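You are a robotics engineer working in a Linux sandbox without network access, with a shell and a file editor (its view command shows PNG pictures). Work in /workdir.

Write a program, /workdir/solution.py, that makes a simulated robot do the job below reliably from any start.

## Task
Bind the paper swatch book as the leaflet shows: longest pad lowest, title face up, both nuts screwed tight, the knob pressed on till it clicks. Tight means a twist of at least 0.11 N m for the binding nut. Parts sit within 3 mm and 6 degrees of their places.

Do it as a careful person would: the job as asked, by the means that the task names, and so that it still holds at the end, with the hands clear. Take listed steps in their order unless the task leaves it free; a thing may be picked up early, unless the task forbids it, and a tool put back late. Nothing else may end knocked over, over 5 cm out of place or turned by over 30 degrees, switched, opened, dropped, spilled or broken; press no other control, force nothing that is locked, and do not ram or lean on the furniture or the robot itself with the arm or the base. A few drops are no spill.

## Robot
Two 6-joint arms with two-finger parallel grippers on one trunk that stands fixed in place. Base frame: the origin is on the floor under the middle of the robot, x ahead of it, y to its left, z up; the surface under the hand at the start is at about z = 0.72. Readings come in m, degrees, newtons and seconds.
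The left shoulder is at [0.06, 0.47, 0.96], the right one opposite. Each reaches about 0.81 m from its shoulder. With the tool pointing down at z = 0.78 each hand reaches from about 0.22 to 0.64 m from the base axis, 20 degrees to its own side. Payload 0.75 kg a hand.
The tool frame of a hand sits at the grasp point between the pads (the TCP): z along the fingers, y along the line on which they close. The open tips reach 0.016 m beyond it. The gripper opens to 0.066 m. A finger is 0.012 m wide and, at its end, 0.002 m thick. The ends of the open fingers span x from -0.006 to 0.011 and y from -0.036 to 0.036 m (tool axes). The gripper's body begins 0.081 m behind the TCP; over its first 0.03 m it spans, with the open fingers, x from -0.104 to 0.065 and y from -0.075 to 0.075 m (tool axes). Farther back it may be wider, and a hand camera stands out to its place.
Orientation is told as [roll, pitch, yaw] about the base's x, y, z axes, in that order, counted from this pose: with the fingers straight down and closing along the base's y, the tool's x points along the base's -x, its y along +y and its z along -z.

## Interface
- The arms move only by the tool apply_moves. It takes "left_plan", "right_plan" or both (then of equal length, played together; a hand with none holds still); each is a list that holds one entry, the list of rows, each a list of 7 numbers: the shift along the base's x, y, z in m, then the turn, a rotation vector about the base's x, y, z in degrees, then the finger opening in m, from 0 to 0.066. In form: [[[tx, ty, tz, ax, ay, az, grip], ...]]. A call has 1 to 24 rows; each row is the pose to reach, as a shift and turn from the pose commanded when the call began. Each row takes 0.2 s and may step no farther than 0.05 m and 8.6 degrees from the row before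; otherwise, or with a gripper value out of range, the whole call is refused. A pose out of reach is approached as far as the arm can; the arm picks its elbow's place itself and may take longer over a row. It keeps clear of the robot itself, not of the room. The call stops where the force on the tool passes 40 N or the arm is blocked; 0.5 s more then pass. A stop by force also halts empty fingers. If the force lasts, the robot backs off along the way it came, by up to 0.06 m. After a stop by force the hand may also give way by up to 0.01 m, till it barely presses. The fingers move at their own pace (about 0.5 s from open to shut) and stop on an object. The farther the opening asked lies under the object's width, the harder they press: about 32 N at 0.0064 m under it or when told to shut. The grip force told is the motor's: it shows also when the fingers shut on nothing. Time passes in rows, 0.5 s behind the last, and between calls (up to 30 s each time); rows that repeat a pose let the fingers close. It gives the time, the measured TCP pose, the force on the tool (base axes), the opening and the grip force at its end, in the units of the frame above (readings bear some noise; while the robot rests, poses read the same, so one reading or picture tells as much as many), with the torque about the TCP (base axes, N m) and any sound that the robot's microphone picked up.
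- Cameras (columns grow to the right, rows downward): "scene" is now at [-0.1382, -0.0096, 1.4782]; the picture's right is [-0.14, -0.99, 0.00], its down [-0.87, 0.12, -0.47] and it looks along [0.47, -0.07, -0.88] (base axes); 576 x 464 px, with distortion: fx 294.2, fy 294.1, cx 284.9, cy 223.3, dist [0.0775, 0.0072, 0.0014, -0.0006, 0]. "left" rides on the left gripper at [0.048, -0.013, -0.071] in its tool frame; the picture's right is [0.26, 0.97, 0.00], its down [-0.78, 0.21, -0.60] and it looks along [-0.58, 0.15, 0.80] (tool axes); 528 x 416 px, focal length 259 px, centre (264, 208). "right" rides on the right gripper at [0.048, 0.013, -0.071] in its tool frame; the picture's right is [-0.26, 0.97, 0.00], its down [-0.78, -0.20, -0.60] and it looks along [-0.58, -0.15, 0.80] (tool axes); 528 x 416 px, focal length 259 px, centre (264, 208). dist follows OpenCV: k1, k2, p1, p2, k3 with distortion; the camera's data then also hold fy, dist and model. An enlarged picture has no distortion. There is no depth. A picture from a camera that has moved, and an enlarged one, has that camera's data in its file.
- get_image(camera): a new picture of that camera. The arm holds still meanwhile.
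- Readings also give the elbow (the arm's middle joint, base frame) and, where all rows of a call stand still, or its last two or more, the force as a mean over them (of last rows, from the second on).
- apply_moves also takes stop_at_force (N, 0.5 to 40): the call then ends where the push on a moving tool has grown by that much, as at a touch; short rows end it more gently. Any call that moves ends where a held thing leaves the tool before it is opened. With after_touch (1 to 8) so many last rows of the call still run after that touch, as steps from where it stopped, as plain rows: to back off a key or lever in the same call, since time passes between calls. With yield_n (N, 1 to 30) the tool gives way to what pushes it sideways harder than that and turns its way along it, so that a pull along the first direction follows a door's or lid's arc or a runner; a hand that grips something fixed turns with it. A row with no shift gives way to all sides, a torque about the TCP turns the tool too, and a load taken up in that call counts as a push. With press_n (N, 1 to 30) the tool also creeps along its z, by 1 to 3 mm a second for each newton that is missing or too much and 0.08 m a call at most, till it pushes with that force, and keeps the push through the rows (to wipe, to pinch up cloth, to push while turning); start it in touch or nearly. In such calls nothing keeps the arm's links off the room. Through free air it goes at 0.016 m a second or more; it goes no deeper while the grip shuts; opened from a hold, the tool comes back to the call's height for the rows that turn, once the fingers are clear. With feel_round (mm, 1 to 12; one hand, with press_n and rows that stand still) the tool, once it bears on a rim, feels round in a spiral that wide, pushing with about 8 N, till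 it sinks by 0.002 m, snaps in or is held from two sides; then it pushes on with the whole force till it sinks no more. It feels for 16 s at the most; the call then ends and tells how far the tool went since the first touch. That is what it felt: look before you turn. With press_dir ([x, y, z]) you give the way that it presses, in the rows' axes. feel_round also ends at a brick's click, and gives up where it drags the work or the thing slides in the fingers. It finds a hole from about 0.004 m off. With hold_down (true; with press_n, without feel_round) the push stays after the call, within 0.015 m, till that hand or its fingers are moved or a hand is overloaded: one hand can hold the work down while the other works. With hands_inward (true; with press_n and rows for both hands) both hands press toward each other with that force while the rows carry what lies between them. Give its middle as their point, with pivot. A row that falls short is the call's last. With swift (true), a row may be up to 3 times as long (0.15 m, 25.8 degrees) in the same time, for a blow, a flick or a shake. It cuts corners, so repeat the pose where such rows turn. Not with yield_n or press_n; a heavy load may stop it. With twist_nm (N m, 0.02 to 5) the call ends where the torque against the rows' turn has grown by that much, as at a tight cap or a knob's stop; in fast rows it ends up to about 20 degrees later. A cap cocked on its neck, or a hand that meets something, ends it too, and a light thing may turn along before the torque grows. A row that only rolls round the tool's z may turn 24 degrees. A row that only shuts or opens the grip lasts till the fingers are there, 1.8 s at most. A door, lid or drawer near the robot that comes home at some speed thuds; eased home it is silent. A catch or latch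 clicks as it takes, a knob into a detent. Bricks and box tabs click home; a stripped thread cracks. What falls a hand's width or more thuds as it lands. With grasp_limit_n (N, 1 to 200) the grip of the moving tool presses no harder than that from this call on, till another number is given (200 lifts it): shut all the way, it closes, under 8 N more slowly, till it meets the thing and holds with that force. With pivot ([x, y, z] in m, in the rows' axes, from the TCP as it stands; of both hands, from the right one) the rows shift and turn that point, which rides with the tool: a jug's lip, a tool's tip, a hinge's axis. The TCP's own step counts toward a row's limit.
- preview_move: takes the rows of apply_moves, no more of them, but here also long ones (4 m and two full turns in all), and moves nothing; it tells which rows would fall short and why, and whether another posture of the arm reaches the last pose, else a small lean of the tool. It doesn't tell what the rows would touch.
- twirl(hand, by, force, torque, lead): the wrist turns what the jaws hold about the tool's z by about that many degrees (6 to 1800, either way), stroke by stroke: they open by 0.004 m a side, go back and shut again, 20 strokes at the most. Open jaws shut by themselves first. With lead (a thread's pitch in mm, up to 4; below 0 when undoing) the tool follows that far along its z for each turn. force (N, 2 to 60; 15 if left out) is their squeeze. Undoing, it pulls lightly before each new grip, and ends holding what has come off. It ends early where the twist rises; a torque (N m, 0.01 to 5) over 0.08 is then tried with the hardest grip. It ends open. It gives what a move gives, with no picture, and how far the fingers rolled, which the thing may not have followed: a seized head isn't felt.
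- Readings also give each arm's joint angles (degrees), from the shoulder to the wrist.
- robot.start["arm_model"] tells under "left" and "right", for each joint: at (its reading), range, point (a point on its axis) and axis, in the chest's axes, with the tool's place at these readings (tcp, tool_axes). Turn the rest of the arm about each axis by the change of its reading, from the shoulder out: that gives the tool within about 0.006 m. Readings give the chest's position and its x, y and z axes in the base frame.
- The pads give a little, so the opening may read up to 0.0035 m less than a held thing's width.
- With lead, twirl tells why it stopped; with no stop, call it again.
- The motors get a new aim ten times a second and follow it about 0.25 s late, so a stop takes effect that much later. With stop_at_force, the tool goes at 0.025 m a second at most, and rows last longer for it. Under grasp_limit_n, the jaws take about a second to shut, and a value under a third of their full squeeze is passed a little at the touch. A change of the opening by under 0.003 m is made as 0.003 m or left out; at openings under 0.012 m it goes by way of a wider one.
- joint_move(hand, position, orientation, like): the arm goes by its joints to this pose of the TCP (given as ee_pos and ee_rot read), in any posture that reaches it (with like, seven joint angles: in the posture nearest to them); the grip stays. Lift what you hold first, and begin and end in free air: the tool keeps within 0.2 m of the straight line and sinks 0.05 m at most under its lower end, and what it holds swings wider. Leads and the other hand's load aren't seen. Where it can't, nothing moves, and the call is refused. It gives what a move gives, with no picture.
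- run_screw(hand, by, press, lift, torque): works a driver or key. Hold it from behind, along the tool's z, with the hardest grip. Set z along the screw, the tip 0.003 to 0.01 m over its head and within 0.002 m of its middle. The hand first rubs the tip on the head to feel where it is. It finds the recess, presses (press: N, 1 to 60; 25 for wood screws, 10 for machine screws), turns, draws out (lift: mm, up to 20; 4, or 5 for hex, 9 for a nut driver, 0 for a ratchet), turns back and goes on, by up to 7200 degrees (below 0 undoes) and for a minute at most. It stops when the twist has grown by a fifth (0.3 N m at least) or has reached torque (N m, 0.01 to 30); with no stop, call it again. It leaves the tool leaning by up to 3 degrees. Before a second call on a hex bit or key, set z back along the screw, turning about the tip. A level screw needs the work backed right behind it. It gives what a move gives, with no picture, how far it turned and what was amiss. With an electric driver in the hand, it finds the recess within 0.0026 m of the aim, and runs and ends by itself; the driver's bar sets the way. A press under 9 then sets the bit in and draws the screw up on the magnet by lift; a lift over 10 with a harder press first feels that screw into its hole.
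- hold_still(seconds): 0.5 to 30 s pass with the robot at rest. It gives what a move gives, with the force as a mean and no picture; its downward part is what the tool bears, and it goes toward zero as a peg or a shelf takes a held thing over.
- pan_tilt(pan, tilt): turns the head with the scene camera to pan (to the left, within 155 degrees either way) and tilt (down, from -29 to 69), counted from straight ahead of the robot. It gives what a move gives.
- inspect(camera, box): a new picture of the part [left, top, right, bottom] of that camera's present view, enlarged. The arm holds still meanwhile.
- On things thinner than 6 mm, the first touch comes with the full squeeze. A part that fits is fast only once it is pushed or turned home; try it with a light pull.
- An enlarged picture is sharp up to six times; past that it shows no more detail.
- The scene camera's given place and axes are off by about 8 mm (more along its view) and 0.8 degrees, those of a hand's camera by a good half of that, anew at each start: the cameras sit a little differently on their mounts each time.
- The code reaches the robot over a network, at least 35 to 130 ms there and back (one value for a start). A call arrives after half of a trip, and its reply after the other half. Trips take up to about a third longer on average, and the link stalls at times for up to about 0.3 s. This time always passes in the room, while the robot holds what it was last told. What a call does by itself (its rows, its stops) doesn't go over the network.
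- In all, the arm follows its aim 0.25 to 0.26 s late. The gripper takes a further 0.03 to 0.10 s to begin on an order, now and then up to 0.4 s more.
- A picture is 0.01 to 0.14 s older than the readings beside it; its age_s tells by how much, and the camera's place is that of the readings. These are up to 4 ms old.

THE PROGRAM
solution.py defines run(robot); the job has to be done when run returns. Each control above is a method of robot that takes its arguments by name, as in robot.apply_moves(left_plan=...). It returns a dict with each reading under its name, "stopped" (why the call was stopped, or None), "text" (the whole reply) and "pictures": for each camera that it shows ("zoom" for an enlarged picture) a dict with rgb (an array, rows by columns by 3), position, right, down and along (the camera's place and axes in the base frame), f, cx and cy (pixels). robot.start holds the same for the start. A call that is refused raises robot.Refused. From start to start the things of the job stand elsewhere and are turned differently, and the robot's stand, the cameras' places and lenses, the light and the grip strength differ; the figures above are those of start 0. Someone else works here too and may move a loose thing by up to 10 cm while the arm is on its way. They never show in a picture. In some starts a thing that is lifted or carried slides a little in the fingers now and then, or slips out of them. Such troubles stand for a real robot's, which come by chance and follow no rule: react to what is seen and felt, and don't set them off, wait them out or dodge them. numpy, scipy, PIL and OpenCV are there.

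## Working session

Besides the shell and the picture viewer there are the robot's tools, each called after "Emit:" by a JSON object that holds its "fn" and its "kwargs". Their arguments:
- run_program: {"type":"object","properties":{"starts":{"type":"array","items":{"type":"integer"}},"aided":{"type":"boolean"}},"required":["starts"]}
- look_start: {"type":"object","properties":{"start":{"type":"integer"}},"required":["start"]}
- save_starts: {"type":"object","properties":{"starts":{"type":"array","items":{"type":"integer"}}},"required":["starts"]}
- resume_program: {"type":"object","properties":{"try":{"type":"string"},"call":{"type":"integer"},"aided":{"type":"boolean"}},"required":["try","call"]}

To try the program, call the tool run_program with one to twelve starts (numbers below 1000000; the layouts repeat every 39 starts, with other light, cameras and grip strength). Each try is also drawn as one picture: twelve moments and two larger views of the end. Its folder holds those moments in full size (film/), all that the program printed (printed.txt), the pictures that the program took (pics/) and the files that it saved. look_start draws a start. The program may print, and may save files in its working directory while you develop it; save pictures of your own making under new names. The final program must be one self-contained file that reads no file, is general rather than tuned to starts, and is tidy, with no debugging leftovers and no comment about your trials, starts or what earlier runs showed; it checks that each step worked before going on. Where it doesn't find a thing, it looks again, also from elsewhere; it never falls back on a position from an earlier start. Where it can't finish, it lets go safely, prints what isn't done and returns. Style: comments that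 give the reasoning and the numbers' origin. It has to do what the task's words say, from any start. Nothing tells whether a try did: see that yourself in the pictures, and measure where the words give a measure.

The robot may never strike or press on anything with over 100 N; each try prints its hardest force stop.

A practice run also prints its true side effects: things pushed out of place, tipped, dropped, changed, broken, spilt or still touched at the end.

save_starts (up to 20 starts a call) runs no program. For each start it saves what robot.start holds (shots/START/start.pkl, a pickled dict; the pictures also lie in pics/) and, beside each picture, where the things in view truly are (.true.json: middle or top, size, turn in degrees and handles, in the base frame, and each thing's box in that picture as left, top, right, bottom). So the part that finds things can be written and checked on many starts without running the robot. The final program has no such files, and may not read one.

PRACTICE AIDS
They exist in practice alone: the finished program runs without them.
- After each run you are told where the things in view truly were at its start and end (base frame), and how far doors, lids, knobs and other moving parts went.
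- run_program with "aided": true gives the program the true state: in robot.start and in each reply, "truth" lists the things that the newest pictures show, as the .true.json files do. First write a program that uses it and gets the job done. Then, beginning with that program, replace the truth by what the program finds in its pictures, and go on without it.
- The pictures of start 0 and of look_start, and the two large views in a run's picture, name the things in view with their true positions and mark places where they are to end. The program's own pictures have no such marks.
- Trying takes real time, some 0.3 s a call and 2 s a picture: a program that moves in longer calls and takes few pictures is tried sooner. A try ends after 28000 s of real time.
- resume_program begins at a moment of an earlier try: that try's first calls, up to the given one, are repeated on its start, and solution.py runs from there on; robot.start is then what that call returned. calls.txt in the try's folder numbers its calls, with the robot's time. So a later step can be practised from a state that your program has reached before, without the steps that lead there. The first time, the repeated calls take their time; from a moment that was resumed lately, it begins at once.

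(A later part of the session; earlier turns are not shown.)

View /workdir/v.png

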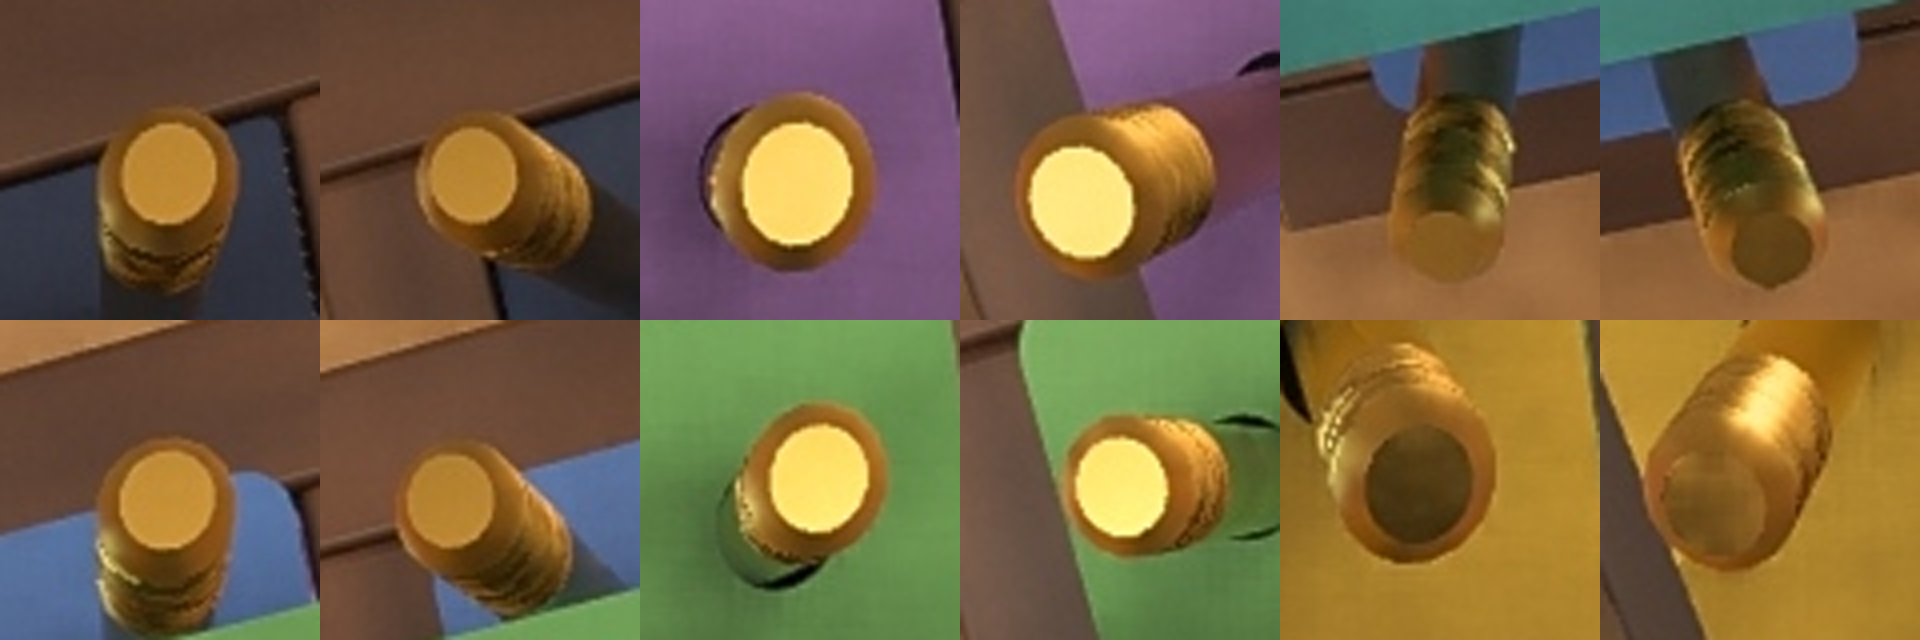

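```bash
cd /workdir && ls . src dev && wc -l src/* && cat build.sh && cat src/a_head.py src/b_arm.py
```

```text
.:
__pycache__
build.sh
dev
m1.png
mont.py
pics
runs
shots
solution.py
src
start0
truthtab.py
tt.txt
v.png
v1.png
v2.png

dev:
a2.py
a3.py
a4.py
a5.py
a6.py
a7.py
a8.py
arm.py
b1.py
b2.py
b3.py
ctl.py
devcal.py
e1.py
e10.py
e11.py
e2.py
e3.py
e4.py
e5.py
e6.py
e7.py
e8.py
e9.py
g1.py
g2.pkl
g2.py
g3.py
g4.pkl
g4.py
g5.py
kin.py
mock.py
replay.py
sheet.py
t1.py
t2.py
t3.py
t4.py
t5.pkl
t5.py
t6.py
t7.py
t8.py
t9.py
vis.py
xlib.py

src:
a_head.py
b_arm.py
c_vision.py
d_survey.py
e_kit.py
f_plan.py
g_job.py
z_dev.py
  133 src/a_head.py
  178 src/b_arm.py
  291 src/c_vision.py
   86 src/d_survey.py
  145 src/e_kit.py
  131 src/f_plan.py
  253 src/g_job.py
   75 src/z_dev.py
 1292 total
#!/bin/sh
# ./build.sh [final | dev/file.py]
cd /workdir
if [ "$1" = final ]; then cat src/[a-y]_*.py > solution.py; else cat src/[a-y]_*.py $1 src/z_dev.py > solution.py; fi
python3 -m py_compile solution.py && wc -l solution.py
"""Bind the paper swatch book.

The hand cameras survey the kit, and the same pictures calibrate both arms. The right hand then
threads the pads (longest first), the front cover and the spine strip onto the posts, screws both
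nuts tight and presses the knob on. What it cannot reach is first ferried to a free spot.
Lengths are in m and angles in radians unless a name or a comment says otherwise.
"""
import itertools
from collections import namedtuple

import cv2
import numpy as np
from scipy.ndimage import gaussian_filter1d, map_coordinates, maximum_filter
from scipy.optimize import least_squares
from scipy.spatial.transform import Rotation

MM = 0.001
DEG = np.pi / 180
UP = np.array([0.0, 0.0, 1.0])

# The kit's sizes, measured in hand camera pictures. Where the parts lie is always looked up.
WIDTH = 52 * MM                          # of every sheet
HEAD = 12 * MM                           # from the holes to the sheet's near end
HOLE_Y, HOLE_R = 15 * MM, 3.05 * MM
SHEETS = [("%d mm pad" % n, n * MM, 4 * MM) for n in range(142, 77, -8)] + [
    ("front cover", 68 * MM, 3 * MM), ("spine strip", 24 * MM, 3 * MM)]   # in the leaflet's order
BACK_LENGTH, BACK_TOP = 172 * MM, 8 * MM
POST_TOP, POST_R = 57 * MM, 2.55 * MM
PIN_TOP, PIN_R, PIN_X = 16 * MM, 2.8 * MM, -148 * MM
JIG_X, JIG_HALF, JIG_TOP = -74 * MM, (98.2 * MM, 38.6 * MM), 4.5 * MM
BOARD_X, BOARD_HALF, BOARD_THICK = -54 * MM, (150 * MM, 370 * MM), 9 * MM
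RISER_TOP, RISER_INSET = 10 * MM, 5 * MM  # the block that each sheet starts on
WORKSPACE = np.array([(0.16, -0.68), (0.78, 0.58)])      # two corners of all that the arms reach
TABLE_Z = 0.72                           # from the task; the survey refines it
# Round parts as (radius, height) from the foot upward.
NUT = MM * np.array([(7.9, 0), (7.9, 13)])
KNOB_NECK = MM * np.array([(7.4, 0), (7.4, 9.5)])
KNOB_HEAD = MM * np.array([(7.4, 9.5), (8.5, 11.3), (9, 13.3), (8.8, 15.2), (8, 16.4), (6, 17)])
NUT_BORE = 3.05 * MM

# The gripper, from the task's figures and the fingers' outline in the hand cameras.
TIPS = MM * np.array([2.5, 0, 16])       # the point between the fingertips, in the tool's frame
TIP_HALF = 5.1 * MM                      # half of a fingertip's width
OPEN = 66 * MM
DOWN = np.diag([-1.0, 1.0, -1.0])        # the tool's axes at roll = pitch = yaw = 0


class Trouble(Exception):
    """A step did not work out; the text tells what was seen or felt."""


# ---------------------------------------------------------------------------------- geometry

def rot_x(a):
    return np.array([[1, 0, 0], [0, np.cos(a), -np.sin(a)], [0, np.sin(a), np.cos(a)]])


def rot_y(a):
    return np.array([[np.cos(a), 0, np.sin(a)], [0, 1, 0], [-np.sin(a), 0, np.cos(a)]])


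def rot_z(a):
    return np.array([[np.cos(a), -np.sin(a), 0], [np.sin(a), np.cos(a), 0], [0, 0, 1]])


def rot(vector):
    return cv2.Rodrigues(np.asarray(vector, float))[0]


def rotvec(matrix):
    return Rotation.from_matrix(matrix).as_rotvec()


def unit(v):
    return v / np.maximum(np.linalg.norm(v, axis=-1, keepdims=True), 1e-12)


def first(items):
    return items[0]


def grid(*axes):
    return np.array(list(itertools.product(*axes)), float)


class Pose:
    """A rigid motion. `a @ b` chains two of them, `a(points)` moves points."""

    def __init__(self, p=(0, 0, 0), R=np.eye(3)):
        self.p, self.R = np.array(p, float), R

    def __matmul__(self, other):
        return Pose(self(other.p), self.R @ other.R)

    def __call__(self, points):
        return np.asarray(points) @ self.R.T + self.p

    def inv(self):
        return Pose(-self.p @ self.R, self.R.T)

    def shifted(self, by):
        return Pose(self.p + by, self.R)

    def raised(self, by):
        return self.shifted(by * UP)

    @property
    def yaw(self):
        return np.arctan2(self.R[1, 0], self.R[0, 0])

    @property
    def tilt(self):
        return np.arccos(np.clip(self.R[2, 2], -1, 1))


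def flat(x, y, z, yaw=0.0):
    return Pose((x, y, z), rot_z(yaw))


def hand_pose(tips, heading, lean):
    """The tool with its fingertips at `tips`, its camera on the side of `heading`, pointing that way by `lean`.

    The fingers close level and across the heading. A lean of about 30 degrees lets the camera look
    straight down on what they hold.
    """
    R = rot_z(heading) @ rot_y(-lean) @ rot_x(np.pi)
    return Pose(tips - R @ TIPS, R)


def finger_points(opening, side, depths):
    """Corners of a finger's cross-sections at these depths behind its tip (tool frame)."""
    return TIPS + [(x * (TIP_HALF + 0.2 * d), side * (opening / 2 + y), -d) for d in depths
                   for x in (-1, 0, 1) for y in (0, max(2 * MM, 0.5 * MM + 0.4 * d))]

# -------------------------------------------------------------------------------------- arms

class Chain:
    """Closed-form kinematics of an arm: waist, shoulder, elbow and a spherical wrist."""
    JOINTS = [0, 1, 3, 4, 5, 6]          # the third of the seven readings is a fixed joint
    FLANGE = rot_y(-np.pi / 2) @ DOWN

    def __init__(self, model, chest):
        points = np.array(model["point"]) + chest
        upper = points[3] - points[1]
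        self.shoulder = points[1]
        self.mirror = np.sign(model["axis"][0][2])       # the left arm's roll joints count back
        self.upper = np.linalg.norm(upper)
        self.crook = np.arccos(upper[2] / self.upper) - model["at"][1] * DEG
        self.fore = np.linalg.norm(points[5] - points[3])
        self.hand = np.linalg.norm(model["tcp"] + chest - points[5])
        self.range = np.array(model["range"])[self.JOINTS] * DEG

    def forward(self, q):
        waist = rot_z(self.mirror * q[0])
        fore = waist @ rot_y(q[1] + q[2] - np.pi / 2)
        R = fore @ rot_x(self.mirror * q[3]) @ rot_y(q[4]) @ rot_x(self.mirror * q[5]) @ self.FLANGE
        elbow = self.shoulder + self.upper * (waist @ rot_y(q[1] + self.crook))[:, 2]
        return Pose(elbow + self.fore * fore[:, 0] + self.hand * R[:, 2], R)

    def wrist(self, tool):
        return tool.p - self.hand * tool.R[:, 2] - self.shoulder

    def inverse(self, tool):
        """The elbow-up joint angles for this pose; of a stretched arm if it is too far."""
        w = self.wrist(tool)
        d = min(np.linalg.norm(w), self.upper + self.fore - 1e-6)
        waist = np.arctan2(w[1], w[0])
        pitch = (np.arccos(unit(w)[2])
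                 - np.arccos((self.upper ** 2 + d * d - self.fore ** 2) / (2 * self.upper * d)))
        bend = np.arccos((d * d - self.upper ** 2 - self.fore ** 2) / (2 * self.upper * self.fore))
        M = (rot_z(waist) @ rot_y(pitch + bend - np.pi / 2)).T @ tool.R @ self.FLANGE.T
        return np.array([self.mirror * waist, pitch - self.crook, bend + self.crook,
                         self.mirror * np.arctan2(M[1, 0], -M[2, 0]), np.arccos(np.clip(M[0, 0], -1, 1)),
                         self.mirror * np.arctan2(M[0, 1], M[0, 2])])


class Arm:
    """One arm, moved in true coordinates.

    Two errors are made up for. The readings are off by an offset in each joint, and the camera
    sits off its told place: `calibration` holds both. And each soft joint rests behind its
    command, by one lag after moving up and by another after moving down: `lag` learns these.
    """

    def __init__(self, robot, name):
        self.robot, self.name = robot, name
        self.chain = Chain(robot.start["arm_model"][name], np.array(robot.start["chest position"]))
        self.side = -self.chain.mirror                   # +1 for the left arm
        self.calibration = np.zeros(9)                   # joint offsets, then the camera's turn
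        self.lag = DEG * np.array([[-0.25, -1.6, -0.95, -0.2, -0.2, -0.38],      # typical values
                                   [0.25, -0.35, -0.05, 0.1, 0.05, 0.36]])
        self.opening = OPEN
        self.part = self.held = None                     # what it holds, and that in the tool's frame
        self.take_readings(robot.start)
        self.command = self.q
        picture = robot.start["pictures"][name]
        u, _, v = np.linalg.svd(np.array([picture[k] for k in ("right", "down", "along")]).T)
        self.seat = self.chain.forward(self.q).inv() @ Pose(picture["position"], u @ v)

    def take_readings(self, reply):
        self.reply = reply
        R = Rotation.from_euler("xyz", self.reading("ee_rot"), degrees=True).as_matrix() @ DOWN
        self.q = self.chain.inverse(Pose(self.reading("ee_pos"), R))
        return reply

    def reading(self, key):
        return self.reply[self.name + "_" + key]

    def tool_at(self, q):
        return self.chain.forward(q + self.calibration[:6])

    @property
    def tool(self):
        return self.tool_at(self.q)

    @property
    def mount(self):
        """The camera in the tool's frame. It is turned about the fingertips, whose place in its view is known."""
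        return Pose(TIPS, rot(self.calibration[6:])) @ self.seat.shifted(-TIPS)

    def joints_for(self, tool):
        return self.chain.inverse(tool) - self.calibration[:6]

    def reaches(self, tool):
        """Within the joints' ranges, with room for the lag, and clear of both singular postures."""
        if np.linalg.norm(self.chain.wrist(tool)) > self.chain.upper + self.chain.fore:
            return False
        q = self.joints_for(tool)
        margin = DEG * np.array([3, 2, 0, 50, 3, 2.5])
        return bool(np.all(q > self.chain.range[:, 0] + margin) and np.all(q < self.chain.range[:, 1] - margin)
                    and q[2] - self.chain.crook > 20 * DEG and q[4] > 7 * DEG)

    def aim(self, q, coming_from):
        """The command under which the joints come to rest at q."""
        way = np.clip((q - coming_from) / (0.1 * DEG), -1, 1)
        return q + self.lag.mean(0) + way * (self.lag[1] - self.lag[0]) / 2

    def go(self, tool, free=True):
        """Move by the joints. In `free` air the move also tells how far each joint lags."""
        before, command = self.q, self.aim(self.joints_for(tool), self.q)
        pose = self.chain.forward(command)
        self.take_readings(self.robot.joint_move(
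            hand=self.name, position=pose.p.tolist(), like=np.insert(command / DEG, 2, 0).tolist(),
            orientation=Rotation.from_matrix(pose.R @ DOWN).as_euler("xyz", degrees=True).tolist()))
        self.command = command
        if free and not self.reply["stopped"]:
            for lag, moved in zip(self.lag, (self.q < before - 0.15 * DEG, self.q > before + 0.15 * DEG)):
                # The two wrist rolls stand in for each other, so their lags cannot be told apart.
                lag += moved * [0.25, 0.5, 0.3, 0, 0.15, 0] * np.clip(command - self.q - lag, -DEG, DEG)
        return self.reply

    def settle(self, tool, across=0.6 * MM, height=0.8 * MM, tries=8):
        """Repeat a move, which scatters by about 0.5 mm, till the fingertips are where they should be."""
        for attempt in range(tries):
            self.go(tool)
            miss = self.tool(TIPS) - tool(TIPS)
            slack = 1 + 0.15 * attempt
            if np.linalg.norm(miss[:2]) < across * slack and abs(miss[2]) < height * slack:
                break

    def play(self, commands, **options):
        """Send joint commands as rows. Rows count from the last command, so that is kept track of."""
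        steps = []
        for a, b in zip([self.command] + commands, commands):
            change = self.chain.forward(a).inv() @ self.chain.forward(b)
            n = 1 + int(max(np.linalg.norm(change.p) / (42 * MM), np.linalg.norm(rotvec(change.R)) / (8 * DEG)))
            steps += [a + (b - a) * (i + 1) / n for i in range(n)]
        for begin in range(0, len(steps), 24):
            start, rows = self.chain.forward(self.command), []
            for self.command in steps[begin:begin + 24]:
                pose = self.chain.forward(self.command)
                rows.append([*(pose.p - start.p), *(rotvec(pose.R @ start.R.T) / DEG), self.opening])
            self.take_readings(self.robot.apply_moves(**{self.name + "_plan": [np.array(rows).tolist()]}, **options))
            if self.reply["stopped"]:
                self.command = self.q
                break
        return self.reply

    def follow(self, tools, **options):
        path = [self.q] + [self.joints_for(tool) for tool in tools]
        return self.play([self.aim(b, b + (a - b) * len(tools)) for a, b in zip(path, path[1:])], **options)

    def straight(self, goal, step=8 * MM, **options):
        """Shift the tool along a straight line; gives how far above the goal it stays."""
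        way = goal.p - self.tool.p
        n = 1 + int(np.linalg.norm(way) / step)
        self.follow([goal.shifted(-way * i / n) for i in reversed(range(n))], **options)
        return (self.tool(TIPS) - goal(TIPS))[2]

    def touch_down(self, tool):
        """Come down on this pose and on, till the hand stays behind: then it bears on something."""
        for deeper in MM * np.array([2.5, 4.5, 6.5, 8.5]):
            if self.straight(tool.raised(-deeper)) > 2 * MM:
                break

    def fingers(self, opening, limit=200):
        """Open or shut the fingers; gives the opening that they reach."""
        self.opening = opening
        self.play([self.command] * 2, grasp_limit_n=limit)
        return self.reading("grip_width")

    def look(self, at=None, zoom=1.0):
        """A picture, enlarged round the point `at` if asked."""
        if zoom == 1:
            return View(self, self.robot.get_image(camera=self.name)["pictures"][self.name])
        whole = View(self, self.robot.start["pictures"][self.name])
        half = whole.size / zoom / 2
        middle = np.clip(whole.project(at), half, whole.size - half)
        box = np.r_[middle - half, middle + half].astype(int).tolist()
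        return View(self, self.robot.inspect(camera=self.name, box=box)["pictures"]["zoom"])
```

```bash
cd /workdir && cat src/c_vision.py src/d_survey.py
```

```text
# ------------------------------------------------------------------------ outlines of the parts
# An outline is a function of the camera's place in the part's frame. It gives points on the edges
# that show from there, and the edges' directions. A sheet's frame and the book's have their origin
# between the holes, at the underside, with x toward the near end; a round part's is at its foot.

def join(*edges):
    return np.vstack([e[0] for e in edges]), np.vstack([e[1] for e in edges])


def line(a, b, step=3 * MM):
    a, b = np.array(a), np.array(b)
    n = max(2, int(np.linalg.norm(b - a) / step))
    return a + np.linspace(0, 1, n)[:, None] * (b - a), np.tile(unit(b - a), (n, 1))


def circle(x, y, z, r, n=16):
    a = np.arange(n) * 2 * np.pi / n
    return np.c_[x + r * np.cos(a), y + r * np.sin(a), np.full(n, z)], np.c_[-np.sin(a), np.cos(a), 0 * a]


def slab(eye, x0, x1, half, top, bottom):
    """The sides of a slab, without its rounded corners: the lower edge where the side shows."""
    c = 4 * MM
    sides = [line((x0 + c, y, z), (x1 - c, y, z)) for y in (-half, half)
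             for z in [bottom if eye[1] / y > 1 else top]]
    ends = [line((x, c - half, z), (x, half - c, z)) for x, shows in ((x0, eye[0] < x0), (x1, eye[0] > x1))
            for z in [bottom if shows else top]]
    return sides + ends


def silhouette(eye, profile, x=0.0, y=0.0, step=1.5 * MM):
    """The outline of a convex round body: the hull of its circles as seen from the eye."""
    points = np.vstack([circle(x, y, z, r, 48)[0] for r, z in profile])
    hull = points[cv2.convexHull(np.float32((points - eye)[:, :2] / (points - eye)[:, 2:]), returnPoints=False)[:, 0]]
    hull = np.vstack([hull, hull[0]])
    length = np.r_[0, np.cumsum(np.linalg.norm(np.diff(hull, axis=0), axis=1))]
    at = np.arange(0, length[-1], step)
    here, ahead, behind = (np.transpose([np.interp(at + d, length, c, period=length[-1]) for c in hull.T])
                           for d in (0, step / 3, -step / 3))
    return here, unit(ahead - behind)


def sheet_outline(length, thick):
    def outline(eye):
        return join(*slab(eye, HEAD - length, HEAD, WIDTH / 2, thick, 0),
                    *(circle(0, y, thick, HOLE_R) for y in (-HOLE_Y, HOLE_Y)))
    return outline


def back_outline(eye):
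    return join(*slab(eye, HEAD - BACK_LENGTH, HEAD, WIDTH / 2, BACK_TOP, BACK_TOP),
                *slab(eye, JIG_X - JIG_HALF[0], JIG_X + JIG_HALF[0], JIG_HALF[1], JIG_TOP, 0))


def stud_outline(eye, x, y, top, radius, length):
    """The upper `length` of a post or of the pin; both end in a chamfer of 1 mm."""
    points, ways = silhouette(eye, [(radius, top - length), (radius, top - MM), (radius - MM, top)], x, y, 0.6 * MM)
    keep = points[:, 2] > top - length + 0.1 * MM
    return join((points[keep], ways[keep]), circle(x, y, top, radius - MM))


def post_outline(y):
    return lambda eye: stud_outline(eye, 0, y, POST_TOP, POST_R, 6 * MM)


def posts_outline(eye):
    return join(post_outline(-HOLE_Y)(eye), post_outline(HOLE_Y)(eye))


def pin_outline(eye):
    return stud_outline(eye, PIN_X, 0, PIN_TOP, PIN_R, PIN_TOP - BACK_TOP)


def nut_outline(eye):
    return join(silhouette(eye, NUT), circle(0, 0, NUT[-1, 1], NUT_BORE, 24))


def knob_outline(eye):
    def beside(edges, radius, height):
        """Those edges that, seen from the eye, do not lie across this circle."""
        points, ways = edges
        crossing = points + (eye - points) * ((height - points[:, 2]) / (eye[2] - points[:, 2]))[:, None]
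        shows = np.linalg.norm(crossing[:, :2], axis=1) > radius + 0.5 * MM
        return points[shows], ways[shows]

    return join(beside(silhouette(eye, KNOB_HEAD, step=MM), *KNOB_NECK[0]),
                beside(silhouette(eye, KNOB_NECK, step=MM), *KNOB_HEAD[2]))


# ------------------------------------------------------------------------------------ pictures

class View:
    """A hand camera's picture. Its pose follows the arm's calibration, also a later one."""

    def __init__(self, arm, picture):
        self.arm, self.q, self.rgb = arm, arm.q, picture["rgb"]
        self.f, self.centre = picture["f"], np.array([picture["cx"], picture["cy"]])
        self.size = np.array(self.rgb.shape[1::-1])
        self.zoom = self.f / arm.robot.start["pictures"][arm.name]["f"]
        self.opening = arm.reading("grip_width")
        # The square root evens out the grain, and the edges' strength in light and shade.
        self.tones = cv2.GaussianBlur(np.sqrt(self.rgb.astype(np.float32) + 4), (0, 0), 0.7)

    @property
    def camera(self):
        return self.arm.tool_at(self.q) @ self.arm.mount

    def camera_slopes(self):
        """How the camera shifts and turns with each number of the calibration."""
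        camera, calibration, slopes = self.camera, self.arm.calibration, []
        for nudge in 1e-5 * np.eye(len(calibration)):
            self.arm.calibration = calibration + nudge
            slopes.append(np.r_[self.camera.p - camera.p, rotvec(self.camera.R @ camera.R.T)] / 1e-5)
        self.arm.calibration = calibration
        return np.transpose(slopes)

    def pixels(self, in_camera):
        return self.centre + self.f * in_camera[..., :2] / np.maximum(in_camera[..., 2:], 5 * MM)

    def project(self, points):
        return self.pixels(self.camera.inv()(points))

    def clear(self, pixels, margin=1.0 * MM):
        """Which pixels lie in the picture and beside the fingers."""
        mask = np.ones(self.rgb.shape[:2], np.uint8)
        for side in (-1, 1):
            corners = finger_points(self.opening, side, (0, 66 * MM))
            corners = np.vstack([corners, corners[6:] + (-25 * MM, side * 6 * MM, 0)])   # its base bulges
            hull = cv2.convexHull(np.int32(self.pixels(self.arm.mount.inv()(corners))))
            cv2.fillConvexPoly(mask, hull, 0)
            cv2.polylines(mask, [hull], True, 0, 1 + int(2 * margin * self.f / 0.1))
        return self.sample(mask, pixels, cv2.INTER_NEAREST) > 0

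    @staticmethod
    def sample(image, pixels, how=cv2.INTER_LINEAR):
        at = np.float32(np.clip(pixels, -9999, 9999) - 0.5).reshape(len(pixels), -1, 2)
        return cv2.remap(image, at, None, how).reshape(pixels.shape[:-1] + image.shape[2:])

    def colour(self, points):
        return np.median(self.sample(self.rgb, self.project(points)), axis=0) + 1.0

    def edges(self, pose, outline, reach):
        """Look across the outline, up to `reach` to either side, for the edges in the picture.

        Gives the outline's points in view, the pixels found, their normals and which are real.
        """
        to_camera = self.camera.inv() @ pose
        points, ways = outline(to_camera.inv().p)
        pixels = self.pixels(to_camera(points))
        keep = self.clear(pixels) & np.all((pixels > 5) & (pixels < self.size - 5), axis=1)
        points, pixels = points[keep], pixels[keep]
        if not keep.any():
            return points, pixels, pixels, np.zeros(0, bool)
        along = unit(self.pixels(to_camera(points + 0.1 * MM * ways[keep])) - pixels)
        normal = along[:, ::-1] * (1, -1)
        reach = max(1.5, reach * self.f / np.median(to_camera(points)[:, 2]))
        steps = np.arange(-reach - 2, reach + 2, 0.5)
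        across = pixels[:, None] + steps[:, None] * normal[:, None]
        profile = sum(self.sample(self.tones, across + k * along[:, None]) for k in (-1, 0, 1)) / 3
        slope = 2 * np.linalg.norm(gaussian_filter1d(profile, 1.2 * self.zoom ** 0.4, axis=1, order=1), axis=2)
        peaks = slope[:, 1:-1] * (slope[:, 1:-1] >= np.maximum(slope[:, :-2], slope[:, 2:]))
        best = np.argmax(np.sqrt(peaks) * np.exp(-0.7 * (steps[1:-1] / reach) ** 2), axis=1)
        rows = np.arange(len(points))
        low, top, high = (slope[rows, best + k] for k in range(3))
        offset = steps[best + 1] + 0.25 * (low - high) / np.minimum(low - 2 * top + high, -1e-6)
        real = peaks[rows, best] > 0.16 / self.zoom ** 0.3           # grain and cork stay under this
        return points, pixels + np.clip(offset, -reach - 2, reach + 2)[:, None] * normal, normal, real


def misses(view, pose, points, pixels, normal):
    """How far the found edges lie from the outline, in pixels of the plain picture."""
    return np.sum((view.project(pose(points)) - pixels) * normal, axis=1) / view.zoom ** 0.6


def support(views, pose, outline):
    """The share of the outline in view that lies on edges, and the share that is in view."""
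    on_edge = in_view = 0
    for view in views:
        points, pixels, normal, real = view.edges(pose, outline, 0.5 * MM)
        on_edge += np.sum(real & (np.abs(misses(view, pose, points, pixels, normal)) < 0.9))
        in_view += len(points)
    return on_edge / max(in_view, 1), in_view / len(outline(pose.inv()(views[0].camera.p))[0]) / len(views)


def edge_terms(view, pose, points, pixels, normal, real, search):
    """For a least squares step: the misses, their weights and their slopes by a shift of the points."""
    camera = view.camera
    local = camera.inv()(pose(points))
    scale = view.f / local[:, 2] / view.zoom ** 0.6
    slope = scale[:, None] * np.c_[normal, -np.sum(normal * local[:, :2], 1) / local[:, 2]] @ camera.R.T
    miss = misses(view, pose, points, pixels, normal)
    # Edges are good to about half a pixel; the far-off ones belong to something else.
    return miss, real / 0.5 ** 2 / (1 + (miss / np.maximum(0.5, scale * search / 3)) ** 2), slope


def fit(views, pose, outline, doubt, reach=3 * MM):
    """Move the outline onto the edges in the views, searching less widely in each round.

    `doubt` tells how far the pose may be off: a shift along its own axes, then a turn about them.
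    """
    start, change, doubt = pose, np.zeros(6), np.maximum(doubt, 1e-7)
    for search in np.geomspace(reach, 0.4 * MM, 5):
        found = [(view, view.edges(pose, outline, search)) for view in views]
        for _ in range(3):
            H, b = np.diag(1 / doubt ** 2), -change / doubt ** 2
            for view, edges in found:
                if len(edges[0]):
                    miss, weight, slope = edge_terms(view, pose, *edges, search)
                    J = np.c_[slope @ start.R, np.cross(edges[0], slope @ pose.R)]
                    H, b = H + J.T * weight @ J, b - J.T * weight @ miss
            change = change + np.linalg.solve(H, b)
            pose = start @ Pose(change[:3], rot(change[3:]))
    return pose


def doubt_of(across, height, yaw=0.0, tilt=0.0):
    return np.array([across, across, height, tilt, tilt, yaw])


class Plan:
    """The views redrawn from straight above, for things at height z, in 1 mm pixels.

    `field` holds each pixel's edge direction as a doubled angle, which is the same for a step up
    and a step down; weak edges count less. Edges at other heights blur out between the views.
    """

    def __init__(self, views, z, area=WORKSPACE):
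        self.z, self.corner = z, area[0]
        self.shape = tuple(np.int32((area[1] - area[0]) / MM))
        grid = np.float32(self.place(np.stack(np.mgrid[:self.shape[0], :self.shape[1]], -1)))
        self.field, self.weight = np.zeros(self.shape, np.complex64), np.zeros(self.shape, np.float32)
        for view in views:
            pixels, rays = view.project(grid), grid - view.camera.p
            steep = np.float32(-unit(rays)[..., 2])
            seen = cv2.erode(np.uint8(view.clear(pixels, 4 * MM) & (steep > 0.55)), np.ones((5, 5)))
            tones = cv2.GaussianBlur(view.sample(view.tones, pixels), (0, 0), 0.5)
            slope = (cv2.Sobel(tones, cv2.CV_32F, 0, 1) + 1j * cv2.Sobel(tones, cv2.CV_32F, 1, 0)) / 8
            weight = seen * steep ** 4
            self.field += weight * np.sum(slope ** 2, 2) / (np.sum(np.abs(slope) ** 2, 2) + 0.25 ** 2)
            self.weight += weight
        self.field /= self.weight + 0.02

    def place(self, cells):
        xy = self.corner + np.asarray(cells) * MM
        return np.concatenate([xy, np.full(xy.shape[:-1] + (1,), self.z)], -1)

    def agreement(self, pose, points, ways):
        """How well the edges agree with this piece of an outline (1 at best)."""
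        cells = np.clip(np.int32(np.round((pose(points)[:, :2] - self.corner) / MM)), 0, np.array(self.shape) - 1)
        return -np.mean(self.field[tuple(cells.T)] * (ways @ pose.R.T @ (1, -1j, 0)) ** 2).real

    def match(self, points, ways):
        """The agreement with this outline for each place."""
        size = int(np.abs(points[:, :2]).max() / MM) + 2
        kernel = np.zeros((2 * size + 1,) * 2, np.complex64)
        np.add.at(kernel, tuple(np.int32(np.round(points[:, :2] / MM)).T + size), -(ways @ (1, 1j, 0)) ** 2)
        kernel /= len(points)
        return sum(cv2.filter2D(np.ascontiguousarray(part(self.field)), -1, np.ascontiguousarray(part(kernel)))
                   for part in (np.real, np.imag))

    def peaks(self, score, least):
        """Where the score has its peaks, best first."""
        cells = np.argwhere((score == maximum_filter(score, 9)) & (score > least))
        cells = cells[np.all((cells > 1) & (cells < np.array(self.shape) - 2), axis=1)]
        cells = cells[np.argsort(-score[tuple(cells.T)])]
        slopes = [(score[tuple((cells + d).T)], score[tuple((cells - d).T)]) for d in ((1, 0), (0, 1))]
        fine = [(a - b) / 2 / np.maximum(2 * score[tuple(cells.T)] - a - b, 1e-6) for a, b in slopes]
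        return self.place(cells + np.transpose(fine))

    def rings(self, radius, least):
        return self.peaks(self.match(*circle(0, 0, 0, radius, 64)), least)

    def hole_pairs(self, least):
        holes = self.rings(HOLE_R, least)[:80]
        return [(a, b) for a, b in itertools.combinations(holes, 2)
                if abs(np.linalg.norm(a - b) - 2 * HOLE_Y) < 3.5 * MM]

    def sheets(self, length):
        """Poses, at the plan's height, where a sheet of this length may lie, each with its score."""
        if not hasattr(self, "pairs"):
            self.pairs = self.hole_pairs(0.25)
        left, right, end, head = slab(np.zeros(3), HEAD - length, HEAD, WIDTH / 2, 0, 0)
        sides, found = join(left, right, head), []
        for a, b in self.pairs:
            yaw = np.arctan2(a[0] - b[0], b[1] - a[1])
            poses = [flat(*(a + b) / 2, yaw + turn + bit * DEG) for turn in (0, np.pi) for bit in range(-4, 5)]
            # All sheets agree on the sides as far as they go; the far end tells the length.
            found.append(max((((self.agreement(pose, *sides) + self.agreement(pose, *end)) / 2, pose)
                              for pose in poses), key=first))
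        return sorted(found, key=first, reverse=True)

# ------------------------------------------------------------------- calibrating, finding things

# What the task tells of the errors: degrees at the wrist, and 0.5 degrees in the camera's mount.
CALIBRATION_DOUBT = DEG * np.array([1, 0.8, 0.8, 2.5, 2.5, 2.5, 0.4, 0.4, 0.4])


def seat_camera(arm, views):
    """Find the camera's place on the hand from the fingers, which alone stay sharp in the views' mean."""
    mean = cv2.resize(np.uint8(np.mean([view.rgb for view in views], axis=(0, 3))), None, fx=3, fy=3)
    light = cv2.threshold(mean, 0, 1, cv2.THRESH_OTSU)[1]
    distance = cv2.distanceTransform(light, cv2.DIST_L2, 0) - cv2.distanceTransform(1 - light, cv2.DIST_L2, 0)
    half = views[0].opening / 2
    edge = [(x * TIP_HALF, half, 0) for x in np.linspace(-0.7, 0.7, 8)]
    for d in np.linspace(2 * MM, 14 * MM, 8):
        edge += [(TIP_HALF + 0.21 * d, half + 0.2 * MM + 0.39 * d, -d), (-TIP_HALF - 0.19 * d, half, -d)]
    points = TIPS + np.vstack([edge, np.multiply(edge, (1, -1, 1))])

    def residuals(shift):
        pixels = views[0].pixels(arm.seat.shifted(shift * MM).inv()(points))
        return map_coordinates(distance, (3 * pixels - 0.5).T[::-1], order=1) / 3

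    fits = [least_squares(residuals, start, loss="soft_l1") for start in itertools.product((-3.0, 3.0), repeat=3)]
    arm.seat = arm.seat.shifted(min(fits, key=lambda f: f.cost).x * MM)


def on_plane(view, pixels, z):
    camera = view.camera
    rays = np.c_[(pixels - view.centre) / view.f, np.ones(len(pixels))] @ camera.R.T
    return camera.p + rays * ((z - camera.p[2]) / rays[:, 2:])


def calibrate(arms, views):
    """Fit both arms' calibration so that all views agree on the sheets' holes; gives the board's height."""
    level = TABLE_Z + BOARD_THICK + RISER_TOP + SHEETS[0][2]
    doubt = np.r_[CALIBRATION_DOUBT, CALIBRATION_DOUBT, 5 * MM]

    def apply(x):
        arms[0].calibration, arms[1].calibration = x[:9].copy(), x[9:18].copy()
        return np.vstack([on_plane(view, pixels, level + x[18]) for view, pixels in sights]).reshape(-1, 2, 3)[..., :2]

    def residuals(x):
        holes = apply(x)
        apart = np.linalg.norm(holes[:, 0] - holes[:, 1], axis=1) - 2 * HOLE_Y
        scatter = holes - np.tensordot(same / same.sum(1, keepdims=True), holes, 1)
        return np.r_[scatter.ravel(), apart, 0.3 * MM * x / doubt] / MM

    x = np.zeros(19)
    for radii in ((40 * MM, 20 * MM), (8 * MM, 3 * MM)):
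        sights = [(view, view.project(np.array(sorted(pair, key=lambda hole: hole[1] + 0.3 * hole[0]))))
                  for view in views for pair in Plan([view], level + x[18]).hole_pairs(0.5)]
        if len(sights) < 20:
            raise Trouble("too few sheets in view to calibrate the cameras by")
        for radius in radii:
            middles = apply(x).mean(1)
            same = np.linalg.norm(middles[:, None] - middles, axis=2) < radius
            x = least_squares(residuals, x, loss="soft_l1", f_scale=radius / MM / 15, x_scale=doubt, max_nfev=20).x
        apply(x)
    return TABLE_Z + BOARD_THICK + x[18]



def refine_calibration(arms, views, sheets):
    """Fit the calibration, the sheets' places and their common height to all of their edges."""
    doubt = np.r_[CALIBRATION_DOUBT, CALIBRATION_DOUBT, np.ones(1 + 3 * len(sheets))]
    for search in MM * np.array([4, 3, 2, 2, 1.5, 1, 1, 0.7, 0.5, 0.5]):
        H = np.diag(1 / doubt ** 2)
        b = -H @ np.r_[arms[0].calibration, arms[1].calibration, np.zeros(len(doubt) - 18)]
        for view in views:
            own, camera, motions = 9 * arms.index(view.arm), view.camera, view.camera_slopes()
            for i, sheet in enumerate(sheets):
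                edges = view.edges(sheet.pose, sheet.outline, search)
                if len(edges[0]) < 10 or unit(camera.p - sheet.pose.p)[2] < 0.6:
                    continue
                miss, weight, slope = edge_terms(view, sheet.pose, *edges, search)
                world, J = sheet.pose(edges[0]), np.zeros((len(miss), len(doubt)))
                J[:, own:own + 9] = -np.c_[slope, np.cross(world - camera.p, slope)] @ motions
                J[:, 18] = slope[:, 2]
                J[:, 19 + 3 * i:22 + 3 * i] = np.c_[slope[:, :2], np.cross(world - sheet.pose.p, slope)[:, 2]]
                weight /= 20                     # neighbouring points of an edge err alike
                H, b = H + J.T * weight @ J, b - J.T * weight @ miss
        step = np.linalg.solve(H, b)
        for arm, change in zip(arms, step[:18].reshape(2, 9)):
            arm.calibration = arm.calibration + change
        for sheet, (x, y, yaw) in zip(sheets, step[19:].reshape(-1, 3)):
            sheet.pose = flat(*sheet.pose.p + (x, y, step[18]), sheet.pose.yaw + yaw)
```

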